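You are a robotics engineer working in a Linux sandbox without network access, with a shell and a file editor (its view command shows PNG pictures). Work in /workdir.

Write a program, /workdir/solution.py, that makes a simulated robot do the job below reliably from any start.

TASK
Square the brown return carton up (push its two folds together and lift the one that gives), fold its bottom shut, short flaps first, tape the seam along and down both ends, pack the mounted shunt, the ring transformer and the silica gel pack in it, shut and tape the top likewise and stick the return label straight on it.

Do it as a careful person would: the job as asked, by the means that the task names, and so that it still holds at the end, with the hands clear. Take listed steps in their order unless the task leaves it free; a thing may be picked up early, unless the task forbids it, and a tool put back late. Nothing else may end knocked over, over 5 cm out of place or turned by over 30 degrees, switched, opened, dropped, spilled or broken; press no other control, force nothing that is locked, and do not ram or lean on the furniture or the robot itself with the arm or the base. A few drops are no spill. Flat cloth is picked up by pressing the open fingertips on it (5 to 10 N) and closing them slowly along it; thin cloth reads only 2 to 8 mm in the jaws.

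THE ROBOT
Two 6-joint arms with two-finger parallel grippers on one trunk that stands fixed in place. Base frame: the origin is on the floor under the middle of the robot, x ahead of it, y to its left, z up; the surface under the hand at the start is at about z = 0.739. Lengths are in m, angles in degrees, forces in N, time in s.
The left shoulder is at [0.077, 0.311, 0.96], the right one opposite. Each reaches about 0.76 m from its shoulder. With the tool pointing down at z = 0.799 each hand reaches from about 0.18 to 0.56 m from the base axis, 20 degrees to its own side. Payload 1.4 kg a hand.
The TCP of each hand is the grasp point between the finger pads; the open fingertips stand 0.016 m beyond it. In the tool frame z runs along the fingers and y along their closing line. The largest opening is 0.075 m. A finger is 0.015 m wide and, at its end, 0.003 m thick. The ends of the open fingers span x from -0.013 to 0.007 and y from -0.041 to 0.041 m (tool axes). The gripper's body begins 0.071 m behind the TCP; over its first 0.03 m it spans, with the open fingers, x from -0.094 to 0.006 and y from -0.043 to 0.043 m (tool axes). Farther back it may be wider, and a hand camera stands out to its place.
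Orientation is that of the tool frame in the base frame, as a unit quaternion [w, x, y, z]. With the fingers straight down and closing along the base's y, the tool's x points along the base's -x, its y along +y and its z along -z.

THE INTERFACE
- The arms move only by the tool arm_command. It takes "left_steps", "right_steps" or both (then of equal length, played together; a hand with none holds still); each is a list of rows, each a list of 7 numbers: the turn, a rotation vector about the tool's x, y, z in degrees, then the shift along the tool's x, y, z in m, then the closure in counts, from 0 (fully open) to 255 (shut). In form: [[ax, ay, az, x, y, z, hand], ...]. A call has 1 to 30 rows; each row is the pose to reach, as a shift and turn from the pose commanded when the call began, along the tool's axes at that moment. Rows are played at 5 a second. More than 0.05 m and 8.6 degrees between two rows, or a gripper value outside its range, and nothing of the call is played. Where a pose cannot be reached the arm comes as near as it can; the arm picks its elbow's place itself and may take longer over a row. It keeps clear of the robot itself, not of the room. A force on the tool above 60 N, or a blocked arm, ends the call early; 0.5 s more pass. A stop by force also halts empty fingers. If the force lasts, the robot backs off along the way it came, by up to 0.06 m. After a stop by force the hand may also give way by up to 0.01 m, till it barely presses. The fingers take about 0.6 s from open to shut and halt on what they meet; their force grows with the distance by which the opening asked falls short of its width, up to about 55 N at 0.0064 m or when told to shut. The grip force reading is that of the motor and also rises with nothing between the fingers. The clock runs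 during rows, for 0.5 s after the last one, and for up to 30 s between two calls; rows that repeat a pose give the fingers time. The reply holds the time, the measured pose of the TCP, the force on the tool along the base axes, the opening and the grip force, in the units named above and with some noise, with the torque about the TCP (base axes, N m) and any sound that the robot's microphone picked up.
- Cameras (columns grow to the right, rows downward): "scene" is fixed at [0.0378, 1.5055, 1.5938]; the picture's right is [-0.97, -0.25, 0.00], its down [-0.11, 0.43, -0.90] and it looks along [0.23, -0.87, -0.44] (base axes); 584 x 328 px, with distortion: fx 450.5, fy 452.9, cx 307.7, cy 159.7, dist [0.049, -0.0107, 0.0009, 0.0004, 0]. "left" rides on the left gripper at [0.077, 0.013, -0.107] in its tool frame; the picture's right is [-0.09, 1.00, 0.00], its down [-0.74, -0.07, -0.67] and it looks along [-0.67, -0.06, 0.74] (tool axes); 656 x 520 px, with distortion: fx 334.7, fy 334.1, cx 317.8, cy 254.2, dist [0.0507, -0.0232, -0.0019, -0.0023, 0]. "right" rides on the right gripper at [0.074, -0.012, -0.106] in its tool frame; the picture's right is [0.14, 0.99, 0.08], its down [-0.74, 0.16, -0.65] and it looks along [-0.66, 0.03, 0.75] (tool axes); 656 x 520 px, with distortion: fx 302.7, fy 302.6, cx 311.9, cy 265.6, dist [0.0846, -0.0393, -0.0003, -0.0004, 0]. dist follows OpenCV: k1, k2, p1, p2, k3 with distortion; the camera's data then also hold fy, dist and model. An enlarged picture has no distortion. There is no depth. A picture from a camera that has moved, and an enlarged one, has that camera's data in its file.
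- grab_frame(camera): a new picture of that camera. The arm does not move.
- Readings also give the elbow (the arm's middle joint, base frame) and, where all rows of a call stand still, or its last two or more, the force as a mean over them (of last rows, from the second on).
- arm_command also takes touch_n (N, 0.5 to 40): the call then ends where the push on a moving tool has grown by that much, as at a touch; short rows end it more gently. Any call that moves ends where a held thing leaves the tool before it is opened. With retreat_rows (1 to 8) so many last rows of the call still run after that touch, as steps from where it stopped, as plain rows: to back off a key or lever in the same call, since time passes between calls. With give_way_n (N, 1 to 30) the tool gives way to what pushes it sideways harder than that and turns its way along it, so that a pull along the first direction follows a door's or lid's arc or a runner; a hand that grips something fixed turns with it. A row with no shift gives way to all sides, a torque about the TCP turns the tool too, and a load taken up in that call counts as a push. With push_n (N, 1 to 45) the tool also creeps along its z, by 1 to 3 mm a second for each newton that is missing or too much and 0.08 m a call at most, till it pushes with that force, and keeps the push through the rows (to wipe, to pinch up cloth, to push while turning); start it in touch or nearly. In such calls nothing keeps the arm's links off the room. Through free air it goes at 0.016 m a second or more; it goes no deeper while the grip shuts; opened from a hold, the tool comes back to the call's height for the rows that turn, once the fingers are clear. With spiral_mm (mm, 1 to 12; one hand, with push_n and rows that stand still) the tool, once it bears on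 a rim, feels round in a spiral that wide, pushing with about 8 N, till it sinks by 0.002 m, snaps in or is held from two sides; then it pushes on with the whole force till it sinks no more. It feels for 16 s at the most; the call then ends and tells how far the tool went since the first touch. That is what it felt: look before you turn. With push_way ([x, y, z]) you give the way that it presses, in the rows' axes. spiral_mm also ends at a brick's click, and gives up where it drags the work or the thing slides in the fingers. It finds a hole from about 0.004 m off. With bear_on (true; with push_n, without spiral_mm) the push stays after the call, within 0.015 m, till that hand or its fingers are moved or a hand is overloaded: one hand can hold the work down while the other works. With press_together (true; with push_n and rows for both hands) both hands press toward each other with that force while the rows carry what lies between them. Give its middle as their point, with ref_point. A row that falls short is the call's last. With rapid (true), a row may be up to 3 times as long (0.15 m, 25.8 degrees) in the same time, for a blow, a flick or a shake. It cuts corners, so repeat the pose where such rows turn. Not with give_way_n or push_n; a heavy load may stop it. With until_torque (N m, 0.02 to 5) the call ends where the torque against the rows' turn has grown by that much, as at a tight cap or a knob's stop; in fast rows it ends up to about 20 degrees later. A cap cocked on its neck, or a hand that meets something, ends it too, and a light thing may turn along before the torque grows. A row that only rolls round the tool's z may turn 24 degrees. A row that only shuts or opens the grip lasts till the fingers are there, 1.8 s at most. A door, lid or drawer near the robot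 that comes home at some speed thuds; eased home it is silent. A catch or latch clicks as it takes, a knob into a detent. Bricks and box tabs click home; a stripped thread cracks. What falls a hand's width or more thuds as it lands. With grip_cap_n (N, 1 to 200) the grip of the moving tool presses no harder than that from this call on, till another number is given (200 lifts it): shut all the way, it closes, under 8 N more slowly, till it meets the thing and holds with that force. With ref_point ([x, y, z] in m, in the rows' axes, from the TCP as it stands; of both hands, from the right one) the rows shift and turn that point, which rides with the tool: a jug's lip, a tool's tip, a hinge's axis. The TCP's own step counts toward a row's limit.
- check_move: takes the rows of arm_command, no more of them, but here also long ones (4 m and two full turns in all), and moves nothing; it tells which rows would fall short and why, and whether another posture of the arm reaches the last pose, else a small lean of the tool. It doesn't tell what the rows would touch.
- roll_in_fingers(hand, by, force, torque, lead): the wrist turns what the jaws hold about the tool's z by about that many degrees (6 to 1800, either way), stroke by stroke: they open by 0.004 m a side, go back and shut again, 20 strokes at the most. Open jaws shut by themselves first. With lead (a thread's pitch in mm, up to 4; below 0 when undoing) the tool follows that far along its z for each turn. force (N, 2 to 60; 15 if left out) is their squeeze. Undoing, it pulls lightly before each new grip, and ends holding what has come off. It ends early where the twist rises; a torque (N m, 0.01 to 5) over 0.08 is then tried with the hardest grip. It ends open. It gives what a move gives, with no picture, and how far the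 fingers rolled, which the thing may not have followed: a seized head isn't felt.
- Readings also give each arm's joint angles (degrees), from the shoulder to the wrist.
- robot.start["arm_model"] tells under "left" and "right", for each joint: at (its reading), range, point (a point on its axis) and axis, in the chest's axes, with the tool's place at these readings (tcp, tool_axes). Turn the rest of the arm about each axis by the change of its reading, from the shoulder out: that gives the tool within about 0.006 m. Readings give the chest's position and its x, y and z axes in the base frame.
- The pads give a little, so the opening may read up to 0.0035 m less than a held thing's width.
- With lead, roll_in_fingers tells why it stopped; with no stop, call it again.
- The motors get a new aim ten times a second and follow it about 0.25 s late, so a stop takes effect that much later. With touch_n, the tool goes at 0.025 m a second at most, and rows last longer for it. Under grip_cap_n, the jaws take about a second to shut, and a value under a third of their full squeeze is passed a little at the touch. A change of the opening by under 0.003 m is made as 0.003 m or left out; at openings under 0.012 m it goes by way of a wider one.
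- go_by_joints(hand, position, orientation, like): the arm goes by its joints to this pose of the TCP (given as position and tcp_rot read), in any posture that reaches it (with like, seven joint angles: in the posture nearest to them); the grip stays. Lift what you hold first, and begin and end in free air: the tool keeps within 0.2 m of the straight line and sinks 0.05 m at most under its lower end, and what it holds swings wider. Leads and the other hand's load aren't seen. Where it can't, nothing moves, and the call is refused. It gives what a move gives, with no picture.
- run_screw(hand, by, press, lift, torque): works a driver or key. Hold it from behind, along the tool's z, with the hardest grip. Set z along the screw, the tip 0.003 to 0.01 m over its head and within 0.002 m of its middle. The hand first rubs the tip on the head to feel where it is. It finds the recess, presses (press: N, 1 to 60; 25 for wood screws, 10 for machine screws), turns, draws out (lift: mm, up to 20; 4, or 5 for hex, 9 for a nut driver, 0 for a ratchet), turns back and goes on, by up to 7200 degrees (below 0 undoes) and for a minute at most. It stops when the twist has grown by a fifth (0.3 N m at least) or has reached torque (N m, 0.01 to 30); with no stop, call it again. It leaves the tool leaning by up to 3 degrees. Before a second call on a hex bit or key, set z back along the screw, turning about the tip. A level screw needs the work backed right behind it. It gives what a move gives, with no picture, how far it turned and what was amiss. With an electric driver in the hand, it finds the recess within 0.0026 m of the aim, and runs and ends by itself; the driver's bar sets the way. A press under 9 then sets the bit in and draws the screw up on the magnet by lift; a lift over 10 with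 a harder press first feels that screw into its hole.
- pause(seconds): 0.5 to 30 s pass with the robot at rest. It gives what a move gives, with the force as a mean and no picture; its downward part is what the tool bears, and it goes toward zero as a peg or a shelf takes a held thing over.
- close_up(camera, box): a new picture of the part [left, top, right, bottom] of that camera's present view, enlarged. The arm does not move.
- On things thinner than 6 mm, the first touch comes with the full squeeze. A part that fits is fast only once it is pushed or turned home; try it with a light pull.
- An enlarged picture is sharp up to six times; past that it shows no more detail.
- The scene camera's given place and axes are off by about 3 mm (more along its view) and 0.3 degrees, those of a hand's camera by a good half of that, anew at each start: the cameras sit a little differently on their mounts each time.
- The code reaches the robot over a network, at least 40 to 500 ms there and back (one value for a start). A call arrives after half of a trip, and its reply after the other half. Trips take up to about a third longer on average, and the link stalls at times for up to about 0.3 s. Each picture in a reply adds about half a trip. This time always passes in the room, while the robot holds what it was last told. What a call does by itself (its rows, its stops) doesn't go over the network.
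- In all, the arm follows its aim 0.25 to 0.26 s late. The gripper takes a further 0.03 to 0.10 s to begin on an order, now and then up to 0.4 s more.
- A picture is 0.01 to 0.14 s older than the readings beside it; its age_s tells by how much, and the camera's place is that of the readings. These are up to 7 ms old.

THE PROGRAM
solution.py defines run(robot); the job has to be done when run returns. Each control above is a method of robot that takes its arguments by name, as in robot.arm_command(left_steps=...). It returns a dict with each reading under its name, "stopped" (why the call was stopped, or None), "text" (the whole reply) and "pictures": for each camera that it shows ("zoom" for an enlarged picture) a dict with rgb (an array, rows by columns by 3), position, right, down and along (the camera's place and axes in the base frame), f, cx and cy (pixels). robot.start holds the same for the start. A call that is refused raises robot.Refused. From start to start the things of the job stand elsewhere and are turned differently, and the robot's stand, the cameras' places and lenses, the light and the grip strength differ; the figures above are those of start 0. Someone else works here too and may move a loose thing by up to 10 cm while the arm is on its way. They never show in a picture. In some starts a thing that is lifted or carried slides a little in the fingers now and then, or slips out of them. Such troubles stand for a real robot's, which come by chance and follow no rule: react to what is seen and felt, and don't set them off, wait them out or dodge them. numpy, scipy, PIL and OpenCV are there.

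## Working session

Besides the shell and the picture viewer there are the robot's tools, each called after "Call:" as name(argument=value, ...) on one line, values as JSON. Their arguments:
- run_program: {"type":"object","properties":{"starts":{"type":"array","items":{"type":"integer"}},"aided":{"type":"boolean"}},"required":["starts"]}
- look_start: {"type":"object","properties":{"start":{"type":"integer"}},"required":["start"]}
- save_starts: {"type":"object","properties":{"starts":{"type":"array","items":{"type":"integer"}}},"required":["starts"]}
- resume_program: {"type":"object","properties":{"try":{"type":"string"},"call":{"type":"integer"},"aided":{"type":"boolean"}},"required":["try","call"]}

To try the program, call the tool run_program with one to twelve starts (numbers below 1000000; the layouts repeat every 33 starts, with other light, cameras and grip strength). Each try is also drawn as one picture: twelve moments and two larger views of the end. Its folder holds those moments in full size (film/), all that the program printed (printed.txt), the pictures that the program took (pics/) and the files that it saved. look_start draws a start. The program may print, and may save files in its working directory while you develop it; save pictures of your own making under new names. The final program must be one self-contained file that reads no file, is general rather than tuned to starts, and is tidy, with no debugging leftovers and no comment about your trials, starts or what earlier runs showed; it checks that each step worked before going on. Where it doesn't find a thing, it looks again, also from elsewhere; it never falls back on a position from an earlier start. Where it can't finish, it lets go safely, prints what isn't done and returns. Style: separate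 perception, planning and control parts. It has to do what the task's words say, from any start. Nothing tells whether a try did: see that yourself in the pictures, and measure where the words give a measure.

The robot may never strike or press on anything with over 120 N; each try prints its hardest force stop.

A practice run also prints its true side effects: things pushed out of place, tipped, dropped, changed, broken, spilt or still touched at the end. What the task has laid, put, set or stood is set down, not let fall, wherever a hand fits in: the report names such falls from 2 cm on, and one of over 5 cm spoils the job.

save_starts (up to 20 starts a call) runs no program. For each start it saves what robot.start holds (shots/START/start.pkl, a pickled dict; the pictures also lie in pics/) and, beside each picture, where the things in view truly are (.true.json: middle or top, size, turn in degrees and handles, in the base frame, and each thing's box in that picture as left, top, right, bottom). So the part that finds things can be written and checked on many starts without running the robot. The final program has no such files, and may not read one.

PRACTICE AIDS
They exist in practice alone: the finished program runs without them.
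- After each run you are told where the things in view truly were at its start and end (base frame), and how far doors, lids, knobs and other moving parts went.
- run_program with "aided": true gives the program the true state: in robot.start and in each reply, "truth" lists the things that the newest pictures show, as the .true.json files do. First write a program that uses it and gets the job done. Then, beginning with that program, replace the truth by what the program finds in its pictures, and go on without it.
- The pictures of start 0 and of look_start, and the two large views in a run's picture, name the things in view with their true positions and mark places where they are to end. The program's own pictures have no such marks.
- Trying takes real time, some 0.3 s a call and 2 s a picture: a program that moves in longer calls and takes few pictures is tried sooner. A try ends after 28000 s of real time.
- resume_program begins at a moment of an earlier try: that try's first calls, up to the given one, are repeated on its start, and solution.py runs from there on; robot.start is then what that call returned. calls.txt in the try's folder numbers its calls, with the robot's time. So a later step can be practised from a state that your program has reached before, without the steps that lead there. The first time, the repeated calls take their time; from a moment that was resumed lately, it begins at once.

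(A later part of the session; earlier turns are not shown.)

```bash
cd /workdir && cat dev/dry.py | cut -c1-220 | head -90; sed -n '/^def locate_carton/,/^def taped_share/p' src/d_finding.py
```

```text
# kinematic dry run of solution.py (reach and python errors only): dry.py start [start...]
import sys,re,os,pickle,glob,json,shutil,numpy as np
os.environ['OMP_NUM_THREADS']='1'
src=open(os.environ.get('SOL','/workdir/solution.py')).read()
for n in map(int,sys.argv[1:]):
    G={'__name__':'sol'}; exec(compile(src,'solution.py','exec'),G); globals().update({k:v for k,v in G.items() if k[0]!='_' and k not in('n','G','src')})
    d='/tmp/dry/%d'%n; shutil.rmtree(d,ignore_errors=True); os.makedirs(d); os.chdir(d); T=json.load(open('/workdir/dev/layouts.json'))[str(n)]
    class R:
        class Refused(Exception): pass
        def __init__(s):
            s.s0=pickle.load(open('/workdir/shots/%d/start.pkl'%n,'rb')); s.t=0
            s.p={h:read_pose(s.s0,h) for h in HANDS}; s.w={h:.075 for h in s.p}; s.start=s.reply(); s.start['pictures']=s.s0['pictures']
        def reply(s,stopped=None):
            o={'stopped':stopped,'time':s.t,'text':'','pictures':{},'heard':'rip'}
            for h,p in s.p.items():
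                q=Rotation.from_matrix(p.R).as_quat(); o.update({h+'_position':p.p,h+'_tcp_rot':q[[3,0,1,2]],h+'_force':[0,0,0],h+'_moment':[0,0,0],h+'_grip_width':max(s.w[h],.002),h+'_grip_force':0})
            return o
        def arm_command(s,**k):
            for h in s.p:
                if h+'_steps' in k:
                    rows=k[h+'_steps']; i=len(rows)//4 if 'touch_n' in k else len(rows)-1; r=rows[i]; s.p[h]=s.p[h]*Pose(r[3:6],turn_matrix(r[:3])); s.w[h]=.075*(1-r[6]/255)
            s.t+=len(rows)*.2+.8; return s.reply('stopped in row %d as was asked'%(i+1) if 'touch_n' in k else None)
        def pause(s,seconds): return s.reply()
        def go_by_joints(s,**k): return s.reply()
    rng=np.random.default_rng(n)
    def survey(c):
        c.table=T['table']; P=lambda k,z:Pose([*T[k][:2],c.table+z],rot(Z,T[k][2]))
        c.carton=Carton(P('carton',.002)); c.rest(*HANDS); desk=P('desk',0); c.lay_out(desk,.6,desk*Pose([.46,0,0],LEAFLET_TILT))
        for k in BUILDS: c.things[k]=Thing(k,P(k,LOOKS[k].level))
    def see_carton(c,*a,**k):
        c.carton=c.carton.moved(c.carton.slide(c.carton.middle+rng.normal(0,.004,3),rng.normal(0,1.5))); c.doubts=[]; return [c.carton_view(h) for h in HANDS]
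    play=Control._play
    def _play(b,plans,*a,**k):
        r=play(b,plans,*a,**k)
        for h in plans: b[h].q=b[h].aim
        return r
    def read(a,reply):
        a.reading=read_pose(reply,a.hand)
        if not hasattr(a,'q'): p=read_pose(reply,a.hand); a.q=inverse(a.hand,p.p,p.R)
        a.opening,a.felt=reply[a.hand+'_grip_width'],np.zeros(3)
    class V: pass
    Control._play=_play; Arm.read=read; Control.look=lambda *a:V()
    Workcell.survey=survey; Workcell.see_carton=see_carton; Workcell.glance=lambda c,t:True; Workcell.check_carton=lambda c,h:None
    Workcell.see=lambda c,t:c.watch(t.hand,t.pose.p,.32)
    Workcell.find_inside=lambda c,t:c.watch(t.hand,carton_floor(c).p,.38) and True
    def find_label(c):
        top=seam_of(c.carton); [c.watch(h,top.p,.3) for h in HANDS]; c.nl=getattr(c,'nl',0)+1; return top*Pose(.031*Y,rot(Z,90)) if c.nl>1 else None
    G['find_label']=find_label
    G['check_hold']=lambda *a:None; G['is_taped']=lambda *a:True; G['STEPS']=(('find',survey),)+STEPS[1:]
    exec(open('/workdir/dev/drymore.py').read())
    print('--',n,end=' '); r=R(); G['run'](r); print('robot t %.0f'%r.t,flush=True)
def locate_carton(views, guesses):
    """The carton's state and how much of its outline shows.

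    It is as the first guess says, or one of them slid and sheared."""
    carton, fit = fit_carton(views, guesses[0])
    if fit.share < 0.65:
        sheared = [guesses[0].sheared(opening) for opening in (55, 70, 110, 125) if guesses[0].can_shear()]
        guesses = [search_carton(views, guess, 0.12, range(-45, 46, 9)) for guess in guesses + sheared]
        other = max((fit_carton(views, guess) for guess in guesses), key=lambda f: f[1].share)
        if other[1].share > fit.share + 0.05 * (fit.share > 0.45):
            carton, fit = other
    if carton.upper_end is not None and carton.upper_flaps()[::2].min() < 75:
        guess = search_flaps(views, carton)
        if guess is not carton:
            carton, fit = fit_carton(views, guess, 0.005)
    shut = np.repeat(carton.flaps.reshape(2, 4)[:, ::2].min(1) > 75, 4)
    flaps = np.select([shut, np.abs(carton.flaps) < 7], [90, 0], carton.flaps)
    return Carton(carton.pose, carton.opening, flaps), fit.share


def taped_share(views, carton, points, across):
```

```bash
cd /workdir && md5sum solution.py bak/final089.py && wc -l src/*.py && grep -n "gun_slide\|gun_grip" -r src dev/*.py
```

```text
7ab7d35671b44a85862facd130bb886c  solution.py
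7ab7d35671b44a85862facd130bb886c  bak/final089.py
   195 src/a_geometry.py
   290 src/b_models.py
   271 src/c_vision.py
   389 src/d_finding.py
   143 src/e_planning.py
   648 src/f_plans.py
   261 src/g_control.py
   265 src/h_workcell.py
   193 src/i_handling.py
   422 src/j_carton.py
   148 src/k_job.py
  3225 total
src/j_carton.py:289:        slide = gun_slide(self.bot.look('right'), arm.pose * gun.grip.inverse())
src/d_finding.py:208:def gun_grip(view, tool, grip):
dev/drymore.py:16:G['gun_slide']=lambda *a:_slides.pop(0) if _slides else 0.0
dev/e1.py:17:        spy_on(globals(),'gun_slide',slid)
dev/tgun.py:5:    g=gun_grip(v,tool,grip); return name,np.r_[(grip(g.local(HUB))-HUB)[[0,2]]*1e3,(g.p-grip.p)[[0,2]]*1e3,turn_vector(g.R@grip.R.T)[1],t[[0,2]]].round(1)
dev/tgun3.py:11:            e=gun_grip(fat(D[0]),tool,g.grip); E=tool*e.inverse()
dev/tgun5.py:4:    v,_,_,T,A,_=V(n,k,r); tool=A['right'][0]; grip=T[GUN].inverse()*tool; g=gun_grip(v,tool,grip)
```

```bash
cd /workdir && cat src/j_carton.py
```

```text
# ======================================================================== control: working on the carton

CARTON_WEIGHT = 1.3


def approach(cell, hand, pose, opening):
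    """Bring a hand to the carton with its fingers this far apart."""
    cell.bot.grip(hand, closure(opening))
    cell.travel(hand, pose)
    cell.check_carton(hand)


def drag_carton(cell, place, turn):
    bot, ways = cell.bot, plan_drag(cell, place, turn, 7.0 if cell.packed else 4.0)
    for hand, way in ways.items():
        approach(cell, hand, way[0].pose, 0)
    for hand, way in ways.items():
        bot.settle(hand, way[1].pose, 0.001)
    for first, last, pace in ((2, 4, 0.004), (4, 8, 0.008), (8, 11, 0.008)):
        bot.move({hand: way[first:last] for hand, way in ways.items()}, pace=pace)
    cell.expect(cell.carton.moved(cell.carton.slide(place, turn)))


def lay_flat_ready(cell):
    """Make room, and slide the flat carton to where both hands can square it."""
    target = plan_flat_place(cell)
    for _ in range(5):
        carton = cell.carton
        near = norm(carton.middle - target.middle) < 0.025 and carton.pose.angle_to(target.pose) < 10
        ready = near and squaring_margin(cell, carton) > 5
        clear_zone(cell, flat_zone(carton, carton if ready else target) + work_zone(cell))
        if ready:
            return
        turn = wrap(heading(target.pose.R[:, 0]) - heading(carton.pose.R[:, 0]))
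        share = min(1, 50 / max(abs(turn), 1))
        drag_carton(cell, carton.middle + share * (target.middle - carton.middle), share * turn)
    raise Failure('the flat carton does not slide into place')


def pin_down(bot, stop, inward, force=11.0):
    """The left fingertip feels for the table, then bears on the ledge by which the lower flap stands out."""
    def height_at(pose):
        bot.go('left', Step(pose, force=-0.6 * force * Z), pace=0.003, hold=2)
        return bot['left'].pose(TIP)[2]

    rise, depth = 0.0065, 0.02
    bot.settle('left', stop + rise * Z)
    table = height_at(stop)
    if table < stop(TIP)[2] - 0.008:
        table = stop(TIP)[2]
    for _ in range(3):
        bot.go('left', Step(bot['left'].goal, force=0 * Z), bot['left'].goal + rise * Z, stop + rise * Z, pace=0.004)
        bot.settle('left', within=0.001)
        bot.go('left', stop + rise * Z + depth * inward, pace=0.003)
        step = height_at(stop + CARD * Z + (depth + 0.008) * inward) - table
        if 0.4 * CARD < step < 1.65 * CARD:
            bot['left'].bearing = True
            bot.go('left', Step(bot['left'].goal, force=-force * Z))
            return
        rise, depth = (rise + 0.0015, depth + 0.008) if step < CARD else (rise - 0.002, depth)
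    raise Failure('the fingertip does not find the lower flap')


def open_walls(cell):
    """The left fingertip stops the carton while the right one pushes the far fold toward it and lifts it."""
    bot, carton = cell.bot, cell.carton
    stop, lifter = plan_squaring(carton)
    inward, lifted = carton.pose.R[:, 1], (carton.opening - 8) * (carton.opening > 20)
    entry = lifter + WIDTH * carton.pose.R @ [cosd(lifted) - 1, 0, sind(lifted)]
    for hand, pose, opening in (('right', entry, FULL_OPENING), ('left', stop, 0)):
        bot[hand].carry(point=TIP)
        approach(cell, hand, pose + 0.04 * Z, opening)
    pin_down(bot, stop, inward)
    pinned, cell.doubts = bot['left'].pose(TIP), [Carton(carton.pose, opening) for opening in (30, 60, 85)]
    bot.go('right', entry, pace=0.006)
    bot.settle('right')
    for angles, pace, hold in (([1.3], .003, 2), (range(5, 21, 3), .004, 0),
                               (range(23, 63, 3), .008, 0), (range(65, 141, 3), .009, 12)):
        if norm((bot['left'].pose(TIP) - pinned) / [0.02, 0.02, 0.002]) > 1:
            back = np.maximum(np.linspace(angles[0], 2, 8), lifted)
            bot.go('right', *fold_arc(carton, lifter, back), entry, pace=0.008)
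            raise Failure('the carton slides away')
        bot.go('right', *fold_arc(carton, lifter, np.maximum(angles, lifted)), pace=pace, hold=hold)
    bot.go('right', *fold_arc(carton, lifter, range(137, 66, -4)), pace=0.012)
    bot.go('left', Step(bot['left'].goal, force=0 * Z))
    bot['left'].bearing = False
    bot.move({'left': [bot['left'].goal - 0.04 * inward + 0.03 * Z],
              'right': [bot['right'].goal + 0.02 * (Z + carton.pose.R[:, 0])]})
    cell.expect(cell.doubts[-1])


def needs_squaring(cell):
    """Tell whether the carton's walls lean too far, and it lies where the hands can open them."""
    carton = cell.carton
    return carton.opening < 65 and carton.pose.R[2, 2] > 0.9 and squaring_margin(cell, carton) > 0


def square_up(cell):
    if cell.carton.opening < 20:
        lay_flat_ready(cell)
    if needs_squaring(cell):
        open_walls(cell)
    if cell.carton.opening < 20 or needs_squaring(cell):
        raise Failure('the carton did not open')


def pinch(cell, hand, way, opening):
    """Take a flap between the fingers. If they find none, they go back the way they came."""
    approach(cell, hand, way[0], opening)
    cell.bot.go(hand, way[1], pace=0.009)
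    if not 0.3 * CARD < cell.bot.grip(hand, SHUT) < 2 * CARD:
        cell.bot.grip(hand, closure(max(opening, cell.bot[hand].opening + 0.015)))
        cell.bot.go(hand, way[0])
        raise Failure('the fingers missed the flap')


def lead_by_flaps(cell, ways, after, weight):
    """Pinch flaps, follow a way with each while bearing a weight, and let go. The carton is then to be as `after`."""
    bot, middle = cell.bot, cell.carton.middle
    cell.rest(*(hand for hand in HANDS if hand not in ways))
    for hand, way in ways.items():
        pinch(cell, hand, way, 0.042)
        bot[hand].carry(weight=weight / len(ways), middle=way[1].local(middle) * (len(ways) == 1 and weight > 0))
    cell.doubts = [after]
    bot.move({hand: way[2:-2] for hand, way in ways.items()}, pace=0.012, hold=6)
    bot.move({hand: [way[-2]] for hand, way in ways.items()}, pace=0.006)
    for hand in ways:
        bot[hand].carry()
    bot.move({hand: [way[-2]] for hand, way in ways.items()})
    for hand, way in ways.items():
        bot.grip(hand, closure(0.032))
        bot.go(hand, way[-1])
    cell.expect(after)


def tip_over(cell, force=5.0):
    bot, before = cell.bot, cell.carton
    plans, left, motion = plan_tip_over(cell, force)
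    for hand, (way, pad) in plans.items():
        bot[hand].carry(point=pad)
        approach(cell, hand, way[0], FULL_OPENING)
    for hand, (way, _) in plans.items():
        bot.settle(hand, way[1] + 0.005 * SIDE[hand] * left)
    cell.doubts = [before.moved(motion).resting(cell.table)]
    for stages, share, pace in (([1], 0, .01), ([1], 1, .01), ([2], 1, .008), ([3, 4, 5, 6], 1, .012),
                                ([7], 1, .006), ([7, 8], 0, .015)):
        bot.move({hand: [Step(way[k], force=-SIDE[hand] * share * force * left + 0.5 * Z * (1 < k < 5)) for k in stages]
                  for hand, (way, _) in plans.items()}, pace=pace)
    cell.expect(cell.doubts[0])


def set_up(cell, end, yaw):
    """Stand the carton on the work spot, with this end up and its seam at this heading."""
    place, weight = cell.spot + SHIFTS[yaw], CARTON_WEIGHT + sum(BUILDS[name].weight for name in cell.packed)
    for _ in range(5):
        carton = cell.carton
        off = norm((carton.middle - place)[:2] * [1, 0.6 if yaw == ACROSS else 1])
        for arm in cell.bot.arms.values():
            arm.carry()
        if needs_squaring(cell):
            open_walls(cell)
        elif carton.upper_end is None:
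            lead_by_flaps(cell, *plan_stand_up(cell, end, place, yaw + np.array([0, -10, 15, 30, 45, 60])), weight)
        elif carton.upper_end != end:
            tip_over(cell)
        elif off > 0.027 or abs(wrap(heading(carton.pose.R[:, 0]) - yaw, 180)) > 6:
            lead_by_flaps(cell, *plan_turn(cell, place, yaw), weight)
        else:
            return
    raise Failure('the carton does not stand where it should')


def bend(cell, hand, push, force):
    """Fold a flap with as much force as it needs, crease it and let it come back. The other hand holds against."""
    bot, arm, holder = cell.bot, cell.bot[hand], cell.bot[OTHER[hand]]
    arm.carry(point=TIP)
    start = push.stages()[1][0]
    approach(cell, hand, start.pose, FULL_OPENING * (1 - start.grip / SHUT))
    held_at, held_goal, aim = holder.pose(TIP), holder.goal, push.first + 15

    def go(*rows):
        steps = [push.step(*row) for row in rows]
        against = [Step(held_goal, force=-step.force * [1, 1, 0]) for step in steps]
        bot.move({hand: steps, holder.hand: against}, pace=0.008)

    go((push.first,), (push.first + 3, 2.0, push.first), (aim, 0.8 * force, push.first + 5))
    for _ in range(20):
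        angle, radius = push.read(arm, (holder.pose(TIP) - held_at) * [1, 1, 0])
        if angle > push.last - 7 or radius < 0.025 or force >= (16 if angle < 120 else 9):
            break
        force = float(np.clip(force + 0.13 * (aim - angle), 2, 16))
        aim = min(angle + 17, push.last)
        go(((angle + aim) / 2, force, angle), (aim, force, (angle + aim) / 2))
    bot.pause(4.0)
    go(*[(a, share * force, a) for a, share in zip(np.linspace(1, 0.55, 6) * aim, (.7, .5, .35, .2, 0, 0))])
    bot.go(hand, arm.goal + 0.03 * Z)


def fold_short_flaps(cell, end):
    """One hand holds the near long flap while the other folds; first the flap whose push squares the walls.

    Walls that can still give are locked beforehand, by a crease in that flap."""
    for _ in range(6):
        set_up(cell, end, ACROSS)
        carton = cell.carton
        first = (carton.side(-X, (0, 2)) + (1 if carton.opening < 90 else 3)) % 4
        sides = [side for side in (first, 4 - first) if carton.upper_flaps()[side] < 70]
        if not sides:
            return
        if carton.can_shear() and carton.upper_flaps()[1::2].max() < 18:
            lead_by_flaps(cell, *plan_creasing(cell, first), -2.0)
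            continue
        hand, push, way = plan_short_flap(cell, sides[0])
        pinch(cell, OTHER[hand], way, 0.04)
        cell.bot[OTHER[hand]].carry(point=way[1].local(push.hinge + 0.04 * Z))
        bend(cell, hand, push, 5.0)
        cell.bot[OTHER[hand]].carry()
        cell.bot.grip(OTHER[hand], closure(0.035))
        cell.bot.go(OTHER[hand], way[0])
        cell.expect(Carton(carton.pose, 88, carton.folded(sides[:1], 88).flaps))
    raise Failure('the short flaps do not stay folded')


def fold_long_flaps(cell, end):
    """One hand backs the opposite wall while the other folds; first the far flap.

    A push on an upright flap would tip the empty carton, so there the flap is creased beforehand."""
    for _ in range(7):
        if cell.carton.upper_end != end or cell.carton.standing_sides():
            set_up(cell, end, ASLANT)
        carton = cell.carton
        far = carton.side(X + Y, (0, 2))
        sides = [side for side in (far, 2 - far) if carton.upper_flaps()[side] < 42]
        if not sides:
            return
        if not cell.packed and carton.upper_flaps()[sides[0]] < 10:
            lead_by_flaps(cell, *plan_creasing(cell, sides[0]), -5.0)
            continue
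        hand, push, way = plan_long_flap(cell, sides[0])
        approach(cell, OTHER[hand], way[0], LONG_FLAP_OPENINGS[OTHER[hand]])
        cell.bot.settle(OTHER[hand], way[1])
        bend(cell, hand, push, 6.0)
        cell.bot.go(OTHER[hand], Step(way[1], force=0 * Z), way[0])
        cell.expect(carton.folded(sides[:1], 52))
    raise Failure('the long flaps do not stay folded')


def slide_back(cell):
    """Bring the carton, which has no flap left standing, back to where it can be taped."""
    for _ in range(5):
        carton = cell.carton
        way = (cell.spot + SHIFTS[ASLANT] - carton.middle) * [1, 1, 0]
        turn = wrap(ASLANT - heading(carton.pose.R[:, 0]), 180)
        if norm(way) < 0.05 and abs(turn) < 14:
            return
        share = 1 / max(1, abs(turn) / 35, norm(way) / 0.15)
        drag_carton(cell, carton.middle + share * way, share * turn)
    raise Failure('the carton does not slide into place')


def hold_shut(cell, force=15.0):
    bot = cell.bot
    opening = np.clip(WIDTH + 0.03 - 2 * FLAP * sind(cell.carton.upper_flaps()[::2].min()), 0.06, FULL_OPENING)
    bot['left'].carry(point=TIP)
    way = plan_hold(cell, opening, force)
    approach(cell, 'left', way[0], opening)
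    bot.settle('left')
    for pose, share in ((way[1], 0.3), (way[2], 0.7), (way[2], 1)):
        bot.go('left', Step(pose, force=-share * force * Z), pace=0.006)
    if bot['left'].pose.p[2] > way[2].p[2] + 0.015:
        raise Failure('the flaps do not go down')
    cell.carton, cell.doubts = cell.carton.folded(range(4), 90), [cell.carton]


class Taping:
    """Guides the gun's roller in the seam's frame, while the left hand holds against its push."""

    def __init__(self, cell, gun):
        self.cell, self.bot, self.gun = cell, cell.bot, gun
        self.seam, self.offset, self.force = seam_of(cell.carton), np.zeros(3), 0.0

    def roller(self):
        return self.seam.local(self.bot['right'].pose(self.bot['right'].point))

    def check_grip(self, most=0.025):
        """Look how the gun sits in the fingers, and allow for a slide up to this long."""
        arm, gun = self.bot['right'], self.gun
        check_hold(self.cell, gun)
        slide = gun_slide(self.bot.look('right'), arm.pose * gun.grip.inverse())
        if abs(slide) > 0.0065:
            gun.grip = gun.grip - slide * X
            load(arm, gun)
        if abs(gun.grip(TIP)[0] - gun.build.spot[0]) > most:
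            raise Failure('the tape gun has slid in the fingers')

    def roll(self, x, z, tilt, way=np.zeros(3), tries=3):
        """Go to a place, pressing one way; with more than one try, correct what is left across that way."""
        left, free = self.bot['left'], way == 0
        force = self.force * self.seam.R @ way
        for _ in range(tries):
            ways = {'right': [Step(self.seam * (gun_at(x, z, tilt) + self.offset * free) * self.gun.grip, force=force)]}
            if norm((left.force + force)[:2]) > 0.1:
                ways['left'] = [Step(left.goal, force=left.force * Z - force * [1, 1, 0])]
            self.bot.move(ways, pace=0.005)
            error = ([x, 0, z] - self.roller()) * free
            if norm(error) < 0.004 or tries == 1:
                break
            self.offset = np.clip(self.offset + 0.7 * error, -0.02, 0.02)
        check_hold(self.cell, self.gun)

    def press(self, x, z, tilt, way):
        """Press harder and harder till the tape is heard to come off the roll."""
        for self.force in (5.0, 6.5, 8.0):
            self.roll(x, z, tilt, way, 1)
            if 'rip' in self.bot.sounds:
                break
        self.force += 1

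    def round_edge(self, *places):
        """The roller eases off and goes round an edge in the air."""
        self.check_grip()
        self.roll(*places[0], tries=1)
        self.offset = np.zeros(3)
        for place in places[1:]:
            self.roll(*place, tries=3 if place is places[-1] else 1)
        self.bot.sounds = ''

    def up_the_wall(self):
        """Where the roller meets the wall also shows how far the carton slid as its flaps were pressed down."""
        self.cell.travel('right', self.seam * gun_at(-.165, -.05, 0) * self.gun.grip)
        self.check_grip(0.018)
        self.roll(-.143, -TAPE_DOWN, 0)
        self.bot.sounds, self.force = '', 5.0
        self.roll(-.125, -TAPE_DOWN, 0, X, 1)
        slid = Pose(np.clip(self.roller()[0] + 0.122, -0.025, 0.015) * self.seam.R[:, 0])
        self.seam, self.cell.carton = slid * self.seam, self.cell.carton.moved(slid)
        self.press(-.125, -TAPE_DOWN, 0, X)
        self.roll(-.125, -.014, 0, X)
        if 'rip' not in self.bot.sounds:
            raise Failure('no tape comes off the roll')
        self.round_edge((-.126, -.014, 0), (-.132, .018, 0), (-.1, .016, 0))
        self.press(-.1, .011, 0, -Z)
        self.roll(-.04, .011, 0, -Z, 1)

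    def along_the_seam(self):
        """The height at which the roller bears also shows how far down the other wall it has to go."""
        self.roll(.06, .011, 20, -Z)
        self.roll(.096, .011, 20, -Z)
        self.check_grip()
        self.seam += np.clip(self.roller()[2] - 0.0125, -0.015, 0.015) * Z

    def down_the_wall(self):
        self.round_edge((.096, .012, 20), (.11, .022, FAR_TILT), (.136, .018, FAR_TILT), (.132, -.016, FAR_TILT))
        self.press(.125, -.016, FAR_TILT, -X)
        self.roll(.125, -TAPE_DOWN, FAR_TILT, -X)

    def cut(self):
        self.bot.sounds = ''
        for tilt in (41, 36, 31, 26, 21):
            self.roll(.125, -TAPE_DOWN, tilt, -X, 1)
            if 'snap' in self.bot.sounds:
                break
        self.roll(.125, -TAPE_DOWN, 36, tries=1)
        self.roll(.15, -.05, 40, tries=1)


def lift_off(cell, hand, shift):
    cell.bot.go(hand, Step(cell.bot[hand].goal, force=0 * Z), cell.bot[hand].goal + shift)


def steady(cell, pose, force=13.0):
    """The left fingertip holds the carton down."""
    cell.travel('left', pose + 0.04 * Z)
    cell.bot.go('left', pose + 0.005 * Z)
    cell.bot.settle('left')
    cell.bot.go('left', Step(pose, force=-3 * Z), Step(pose, force=-force * Z))


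def is_taped(cell):
    """Tell whether the flaps are shut and no bare stretch shows along the seam or down its ends."""
    views = cell.see_carton()
    seam, along = seam_of(cell.carton), np.linspace(-1, 1, 12)
    stretches = [('right', vectors(0.1 * along, 0, 0.001), Z)]
    stretches += [(hand, vectors(s * (LENGTH / 2 + CARD), 0, 0.018 * along - 0.032), [s, 0, 0.6])
                  for hand, s in SIDE.items()]
    for hand, points, way in stretches:
        share = taped_share(views, cell.carton, seam(points), seam.R[:, 1])
        for _ in range(2):
            if share is None or share < 0.7:
                views.append(cell.watch(hand, seam(points[-1]), 0.27, seam.R @ way))
                share = taped_share(views, cell.carton, seam(points), seam.R[:, 1])
        if share is not None and share < 0.7:
            return False
    return cell.carton.upper_flaps().min() > 75


def tape_seam(cell):
    if cell.carton.upper_flaps().min() > 75 and is_taped(cell):
        return
    bot, gun = cell.bot, cell.things[GUN]
    slide_back(cell)
    grips = Grips(gun)
    fetch(cell, gun, grips, taping_scores(grips))
    cell.rest('right')
    hold_shut(cell)
    taping = Taping(cell, gun)
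    taping.up_the_wall()
    steadying = plan_steady(cell, taping.seam, gun.grip, 13.0)
    lift_off(cell, 'left', taping.seam.R @ [0.04, 0, 0.04])
    bot.grip('left', SHUT)
    cell.rest('left')
    taping.along_the_seam()
    steady(cell, steadying)
    taping.down_the_wall()
    taping.cut()
    lift_off(cell, 'left', 0.04 * Z)
    cell.rest('left')
    put(cell, gun, plan_putting(cell, gun))
    if not is_taped(cell):
        raise Failure('the tape does not cover the seam')
```

```bash
cd /workdir && cat src/i_handling.py src/k_job.py
```

```text
# ======================================================================== control: handling loose things


def load(arm, thing):
    """Note that a hand holds a thing."""
    balls, grip = thing.balls(), thing.grip
    middle = grip.local(balls[:, :3].mean(0))
    arm.carry(np.column_stack([grip.local(balls[:, :3]), balls[:, 3]]), thing.build.weight, middle,
              grip.local(ROLLER) if thing.name == GUN else middle)


def holds(cell, thing):
    """Tell by the fingers' opening whether a thing is in the hand. If not, it is taken to lie below."""
    arm = cell.bot[thing.hand]
    if (0.7 if thing.face == thing.name else 0.45) * thing.width() < arm.opening < thing.width() + 0.012:
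        return True
    if thing.grip is not None:
        pose = arm.pose * thing.grip.inverse()
        thing.pose = Pose([*pose.p[:2], thing.home.p[2]], rot(Z, heading(pose.R[:, 0])))
    thing.grip, thing.lost = None, True
    arm.carry()
    return False


def check_hold(cell, thing):
    if not holds(cell, thing):
        raise Failure('the %s is not in the hand' % thing.name)


def pick(cell, thing, grips, k):
    """Take a thing from the table. Tells whether it still lay where it was expected."""
    bot, hand = cell.bot, thing.hand
    bot.grip(hand, closure(grips.opening))
    cell.travel(hand, thing.pose * grips.taken[k] + 0.07 * Z)
    if not cell.glance(thing):
        before = thing.pose
        cell.see(thing)
        if norm(thing.pose.p - before.p) > 0.012 or thing.pose.angle_to(before) > 8:
            return False
        cell.travel(hand, thing.pose * grips.taken[k] + 0.07 * Z)
    pose = thing.pose * grips.taken[k]
    bot.go(hand, pose + 0.04 * Z, pose, pace=0.01)
    bot.settle(hand)
    bot.grip(hand, SHUT, thing.build.squeeze)
    check_hold(cell, thing)
    thing.grip = grips.held[k]
    load(bot[hand], thing)
    bot.go(hand, cell.above(hand, pose), pace=0.01)
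    check_hold(cell, thing)
    if thing.name in GOODS:
        bot.weigh(hand)
    return True


def set_down(cell, thing, pose, way_out, gap):
    """Lower what a hand holds till it rests, open by a gap and draw back."""
    bot, hand = cell.bot, thing.hand
    check_hold(cell, thing)
    bot.go(hand, pose + 0.003 * Z, pace=0.008)
    bot[hand].carry()
    bot.go(hand, pose)
    bot.grip(hand, closure(bot[hand].opening + gap))
    thing.pose, thing.grip = pose * thing.grip.inverse(), None
    bot.go(hand, *way_out)


def put(cell, thing, place):
    pose = place * thing.grip
    cell.travel(thing.hand, cell.above(thing.hand, pose))
    set_down(cell, thing, pose, [pose + 0.07 * Z], 0.025)


def pull(cell, thing, hook, force=4.0):
    """Press on a thing and draw it within reach. Tells whether it came along.

    The hand is braced for as much drag as there turns out to be, so that this doesn't tilt it off its pad."""
    bot, hand, before = cell.bot, thing.hand, thing.pose
    way, opening = plan_pull(cell, thing, force, hook)
    bot.grip(hand, closure(opening))
    cell.travel(hand, way[0])
    bot.settle(hand)
    bot.settle(hand, way[1], 0.003)
    thing.lost, drag = True, 0.35 * force * unit(way[2].p - way[1].p)
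    bot.go(hand, Step(way[1], force=-force * Z), Step(way[1], force=drag - force * Z), pace=0.008)
    for _ in range(4):
        bot.go(hand, Step(way[2], force=drag - force * Z), pace=0.008)
        lag = (way[2].p - bot[hand].pose.p) * [1, 1, 0]
        if norm(lag) < 0.007:
            break
        drag = drag + 110 * lag
        drag /= max(1, norm(drag) / force)
    bot.go(hand, Step(way[2] - lag, force=-force * Z), Step(way[2] - lag, force=0 * Z), way[3], pace=0.008)
    thing.pose = before + 0.8 * (way[2].p - lag - way[1].p) * [1, 1, 0]
    cell.see_around(thing)
    return norm(thing.pose.p - before.p) > 0.025


def make_room(cell, thing, zone):
    """Move a neighbour that bars the access to a thing. Tells whether there was one that could be moved."""
    for other in cell.neighbours(thing):
        grips = Grips(other)
        now = grip_scores(cell, other, grips)
        if in_zone(other, access(thing)) and np.isfinite(now.max()):
            try:
                k, place = plan_parking(cell, other, grips, now, upright_scores(grips), zone + access(thing))
            except Failure:
                continue
            if pick(cell, other, grips, k):
                put(cell, other, place)
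            return True
    return False


def make_ready(cell, thing, grips, wanted, zone=Boxes()):
    """Bring a thing to lie outside a zone and so that one of the wanted grips can take it. Gives that grip."""
    checked = hook = False
    for _ in range(10):
        now = grip_scores(cell, thing, grips)
        if np.isfinite((now + wanted).max()) and not in_zone(thing, zone):
            return (now + wanted).argmax()
        if np.isfinite(now.max()):
            k, place = plan_parking(cell, thing, grips, now, wanted, zone)
            if pick(cell, thing, grips, k):
                put(cell, thing, place)
        elif not checked:
            cell.see_around(thing)
            checked = True
        elif not (make_room(cell, thing, zone) or pull(cell, thing, hook)):
            hook = not hook
    raise Failure('the %s cannot be brought within reach' % thing.name)


def fetch(cell, thing, grips, wanted):
    """Take a thing with one of the wanted grips, and give that."""
    for _ in range(3):
        k = make_ready(cell, thing, grips, wanted)
        if pick(cell, thing, grips, k):
            return k
    raise Failure('the %s does not stay in its place' % thing.name)


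def clear_zone(cell, zone):
    """Move the goods and the gun out of a zone."""
    for thing in sorted(cell.things.values(), key=lambda t: norm(t.pose.p - arm_base(t.hand))):
        if thing.name != LABEL and in_zone(thing, zone):
            grips = Grips(thing)
            make_ready(cell, thing, grips, upright_scores(grips), zone)


def let_go(cell):
    """Stop pressing, draw both hands back as far as they can go, and put down what they hold."""
    bot = cell.bot
    bot.pause(1.0)
    held = [thing for thing in cell.things.values() if thing.grip is not None and holds(cell, thing)]
    busy = [arm for arm in bot.arms.values() if not arm.idle]
    for arm in busy:
        arm.bearing, arm.aim = False, np.clip(arm.q, JOINT_LOW + 4, JOINT_HIGH - 4)
    if busy:
        with contextlib.suppress(Failure):
            bot.move({arm.hand: [Step(arm.goal, force=0 * Z)] for arm in busy})
    for arm in busy:
        if all(thing.hand != arm.hand for thing in held):
            arm.carry()
            bot.grip(arm.hand, min(arm.grip, closure(arm.opening + 0.025)))
        with contextlib.suppress(Failure):
            bot.go(arm.hand, Step(plan_retreat(cell, arm.hand), force=0 * Z))
        arm.idle = True
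    for thing in held:
        put(cell, thing, plan_putting(cell, thing))
        bot[thing.hand].idle = True


def find_lost(cell, thing):
    """Find a thing again. Goods in the carton stay there, as do those that were lost over it and show nowhere else."""
    packing = thing.name in GOODS and cell.carton.upper_end == TOP
    try:
        if not (packing and cell.find_inside(thing)):
            cell.see_around(thing)
    except Failure:
        if not (packing and cell.within_walls(thing)):
            raise
    if packing and thing.lost:
        cell.note_packed(thing)


def look_anew(cell):
    """Find the carton and what has been lost."""
    if cell.things:
        cell.see_carton()
    for thing in [thing for thing in cell.things.values() if thing.lost]:
        find_lost(cell, thing)


# ======================================================================== the job


def pack(cell, name):
    if name in cell.packed:
        return
    bot, thing, hand = cell.bot, cell.things[name], BUILDS[name].hand
    set_up(cell, TOP, PACKING)
    grips = Grips(thing)
    scores, poses = plan_packing(cell, thing, grips)
    pose = poses[fetch(cell, thing, grips, np.where(scores > scores.max() - 1.2, 2 * scores, -np.inf))]
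    way = plan_descent(cell, hand, pose, thing.width() + 0.01)
    cell.travel(hand, way[0])
    cell.check_carton(hand)
    check_hold(cell, thing)
    bot.go(hand, *way[1:-1], pace=0.01)
    set_down(cell, thing, pose, way[-2::-1], 0.01)
    thing.lost = True
    cell.see_carton()
    if not cell.find_inside(thing):
        print('The %s was set down in the carton, but is not seen clearly there.' % name)
    cell.note_packed(thing)


def lay_label(cell):
    bot, label, hand = cell.bot, cell.things[LABEL], BUILDS[LABEL].hand
    bot[hand].carry()
    cell.see(label)
    plan = LabelPlan(cell, label)
    before, at, above = plan.peeling()
    bot.grip(hand, closure(plan.OPENING))
    cell.travel(hand, before)
    bot.settle(hand)
    bot.settle(hand, at)
    bot.go(hand, *(Step(plan.closing(w - 0.01), grip=closure(w)) for w in (0.038, 0.026, 0.014)), pace=0.002)
    if bot.grip(hand, SHUT) > 0.003:
        bot.grip(hand, closure(plan.OPENING))
        bot.go(hand, before, pace=0.006)
        raise Failure('the fingers took more than the label')
    bot.go(hand, above, pace=0.006)
    cell.rest(OTHER[hand])
    way = plan.laying()
    bot[hand].carry(plan.balls())
    cell.travel(hand, way[0])
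    bot[hand].carry()
    bot.settle(hand)
    bot.go(hand, *way[1:], pace=0.006)
    parting = [Step(plan.parting(*stage), grip=closure(stage[3])) for stage in plan.PARTING]
    bot.go(hand, *parting[:-1], pace=0.006, hold=3)
    bot.go(hand, parting[-1], pace=0.006)
    cell.see_carton()


def find_label(cell):
    """Where the label lies on the carton, or None."""
    top = seam_of(cell.carton).p
    for hand in HANDS * 2:
        sighting = find_thing(STUCK_LABEL, [cell.watch(hand, top, 0.32)], top[2], top, 0.1)
        if sighting and sighting.visible > 0.85:
            return sighting.pose
    return None


def press_label(cell, place, force=4.0):
    for arm in cell.bot.arms.values():
        arm.carry(point=TIP)
    hand, dabs = plan_dabs(cell, place, force)
    cell.rest(OTHER[hand])
    approach(cell, hand, dabs[0], 0)
    for dab in dabs[1:-1]:
        above = dab + 0.012 * Z
        cell.bot.go(hand, above, dab, Step(dab, force=-force * Z), Step(dab, force=0 * Z), above, pace=0.008)
    cell.bot.go(hand, dabs[-1])
    cell.see_carton()


def stick_label(cell):
    place = find_label(cell)
    if place is None:
        lay_label(cell)
        place = find_label(cell)
    if place is None:
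        raise Failure('the label is not on the carton')
    press_label(cell, place)


def clear_gun_place(cell):
    """Slide the carton off the place where the gun was found. Tells whether that is free."""
    def gap():
        gun = cell.things[GUN]
        return cell.carton.panels.distance(gun.home(gun.balls()[:, :3])).min()

    for _ in range(3):
        if gap() < 0.07:
            drag_carton(cell, cell.carton.middle + (0.11 - gap()) * Y, 0.0)
    return gap() > 0.04


def put_gun_back(cell):
    gun = cell.things[GUN]
    if norm(gun.pose.p - gun.home.p) > 0.02 or gun.pose.angle_to(gun.home) > 15:
        if clear_gun_place(cell):
            grips = Grips(gun)
            wanted, places = plan_return(cell, gun, grips)
            put(cell, gun, places[fetch(cell, gun, grips, wanted)])
        else:
            print('The tape gun is left beside the carton, which stands in its place.')
    cell.rest(*HANDS)


STEPS = (('find the things', Workcell.survey),
         ('square the carton up', square_up),
         ('fold the short bottom flaps', fold_short_flaps, BOTTOM),
         ('fold the long bottom flaps', fold_long_flaps, BOTTOM),
         ('tape the bottom', tape_seam),
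         ('turn the carton over', set_up, TOP, PACKING),
         *(('pack the ' + name, pack, name) for name in GOODS),
         ('fold the short top flaps', fold_short_flaps, TOP),
         ('fold the long top flaps', fold_long_flaps, TOP),
         ('tape the top', tape_seam),
         ('stick the label on', stick_label),
         ('put the tape gun back', put_gun_back))


def attempt(cell, name, step, *arguments):
    """Do one step. After a failure let go, look anew and try again. Tells whether it was done."""
    for arm in cell.bot.arms.values():
        arm.shortfalls = []
    for k in range(10):
        try:
            if k:
                let_go(cell)
                look_anew(cell)
            step(cell, *arguments)
            return True
        except Exception as failure:
            print('Trouble while trying to %s: %s.' % (name, failure))
    return False


def run(robot):
    cell = Workcell(robot)
    for k, step in enumerate(STEPS):
        if not attempt(cell, *step):
            attempt(cell, 'let go', let_go)
            print('Not done: %s.' % ', '.join(name for name, *_ in STEPS[k:]))
            return
    print('The carton is packed, taped and labelled.')
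```

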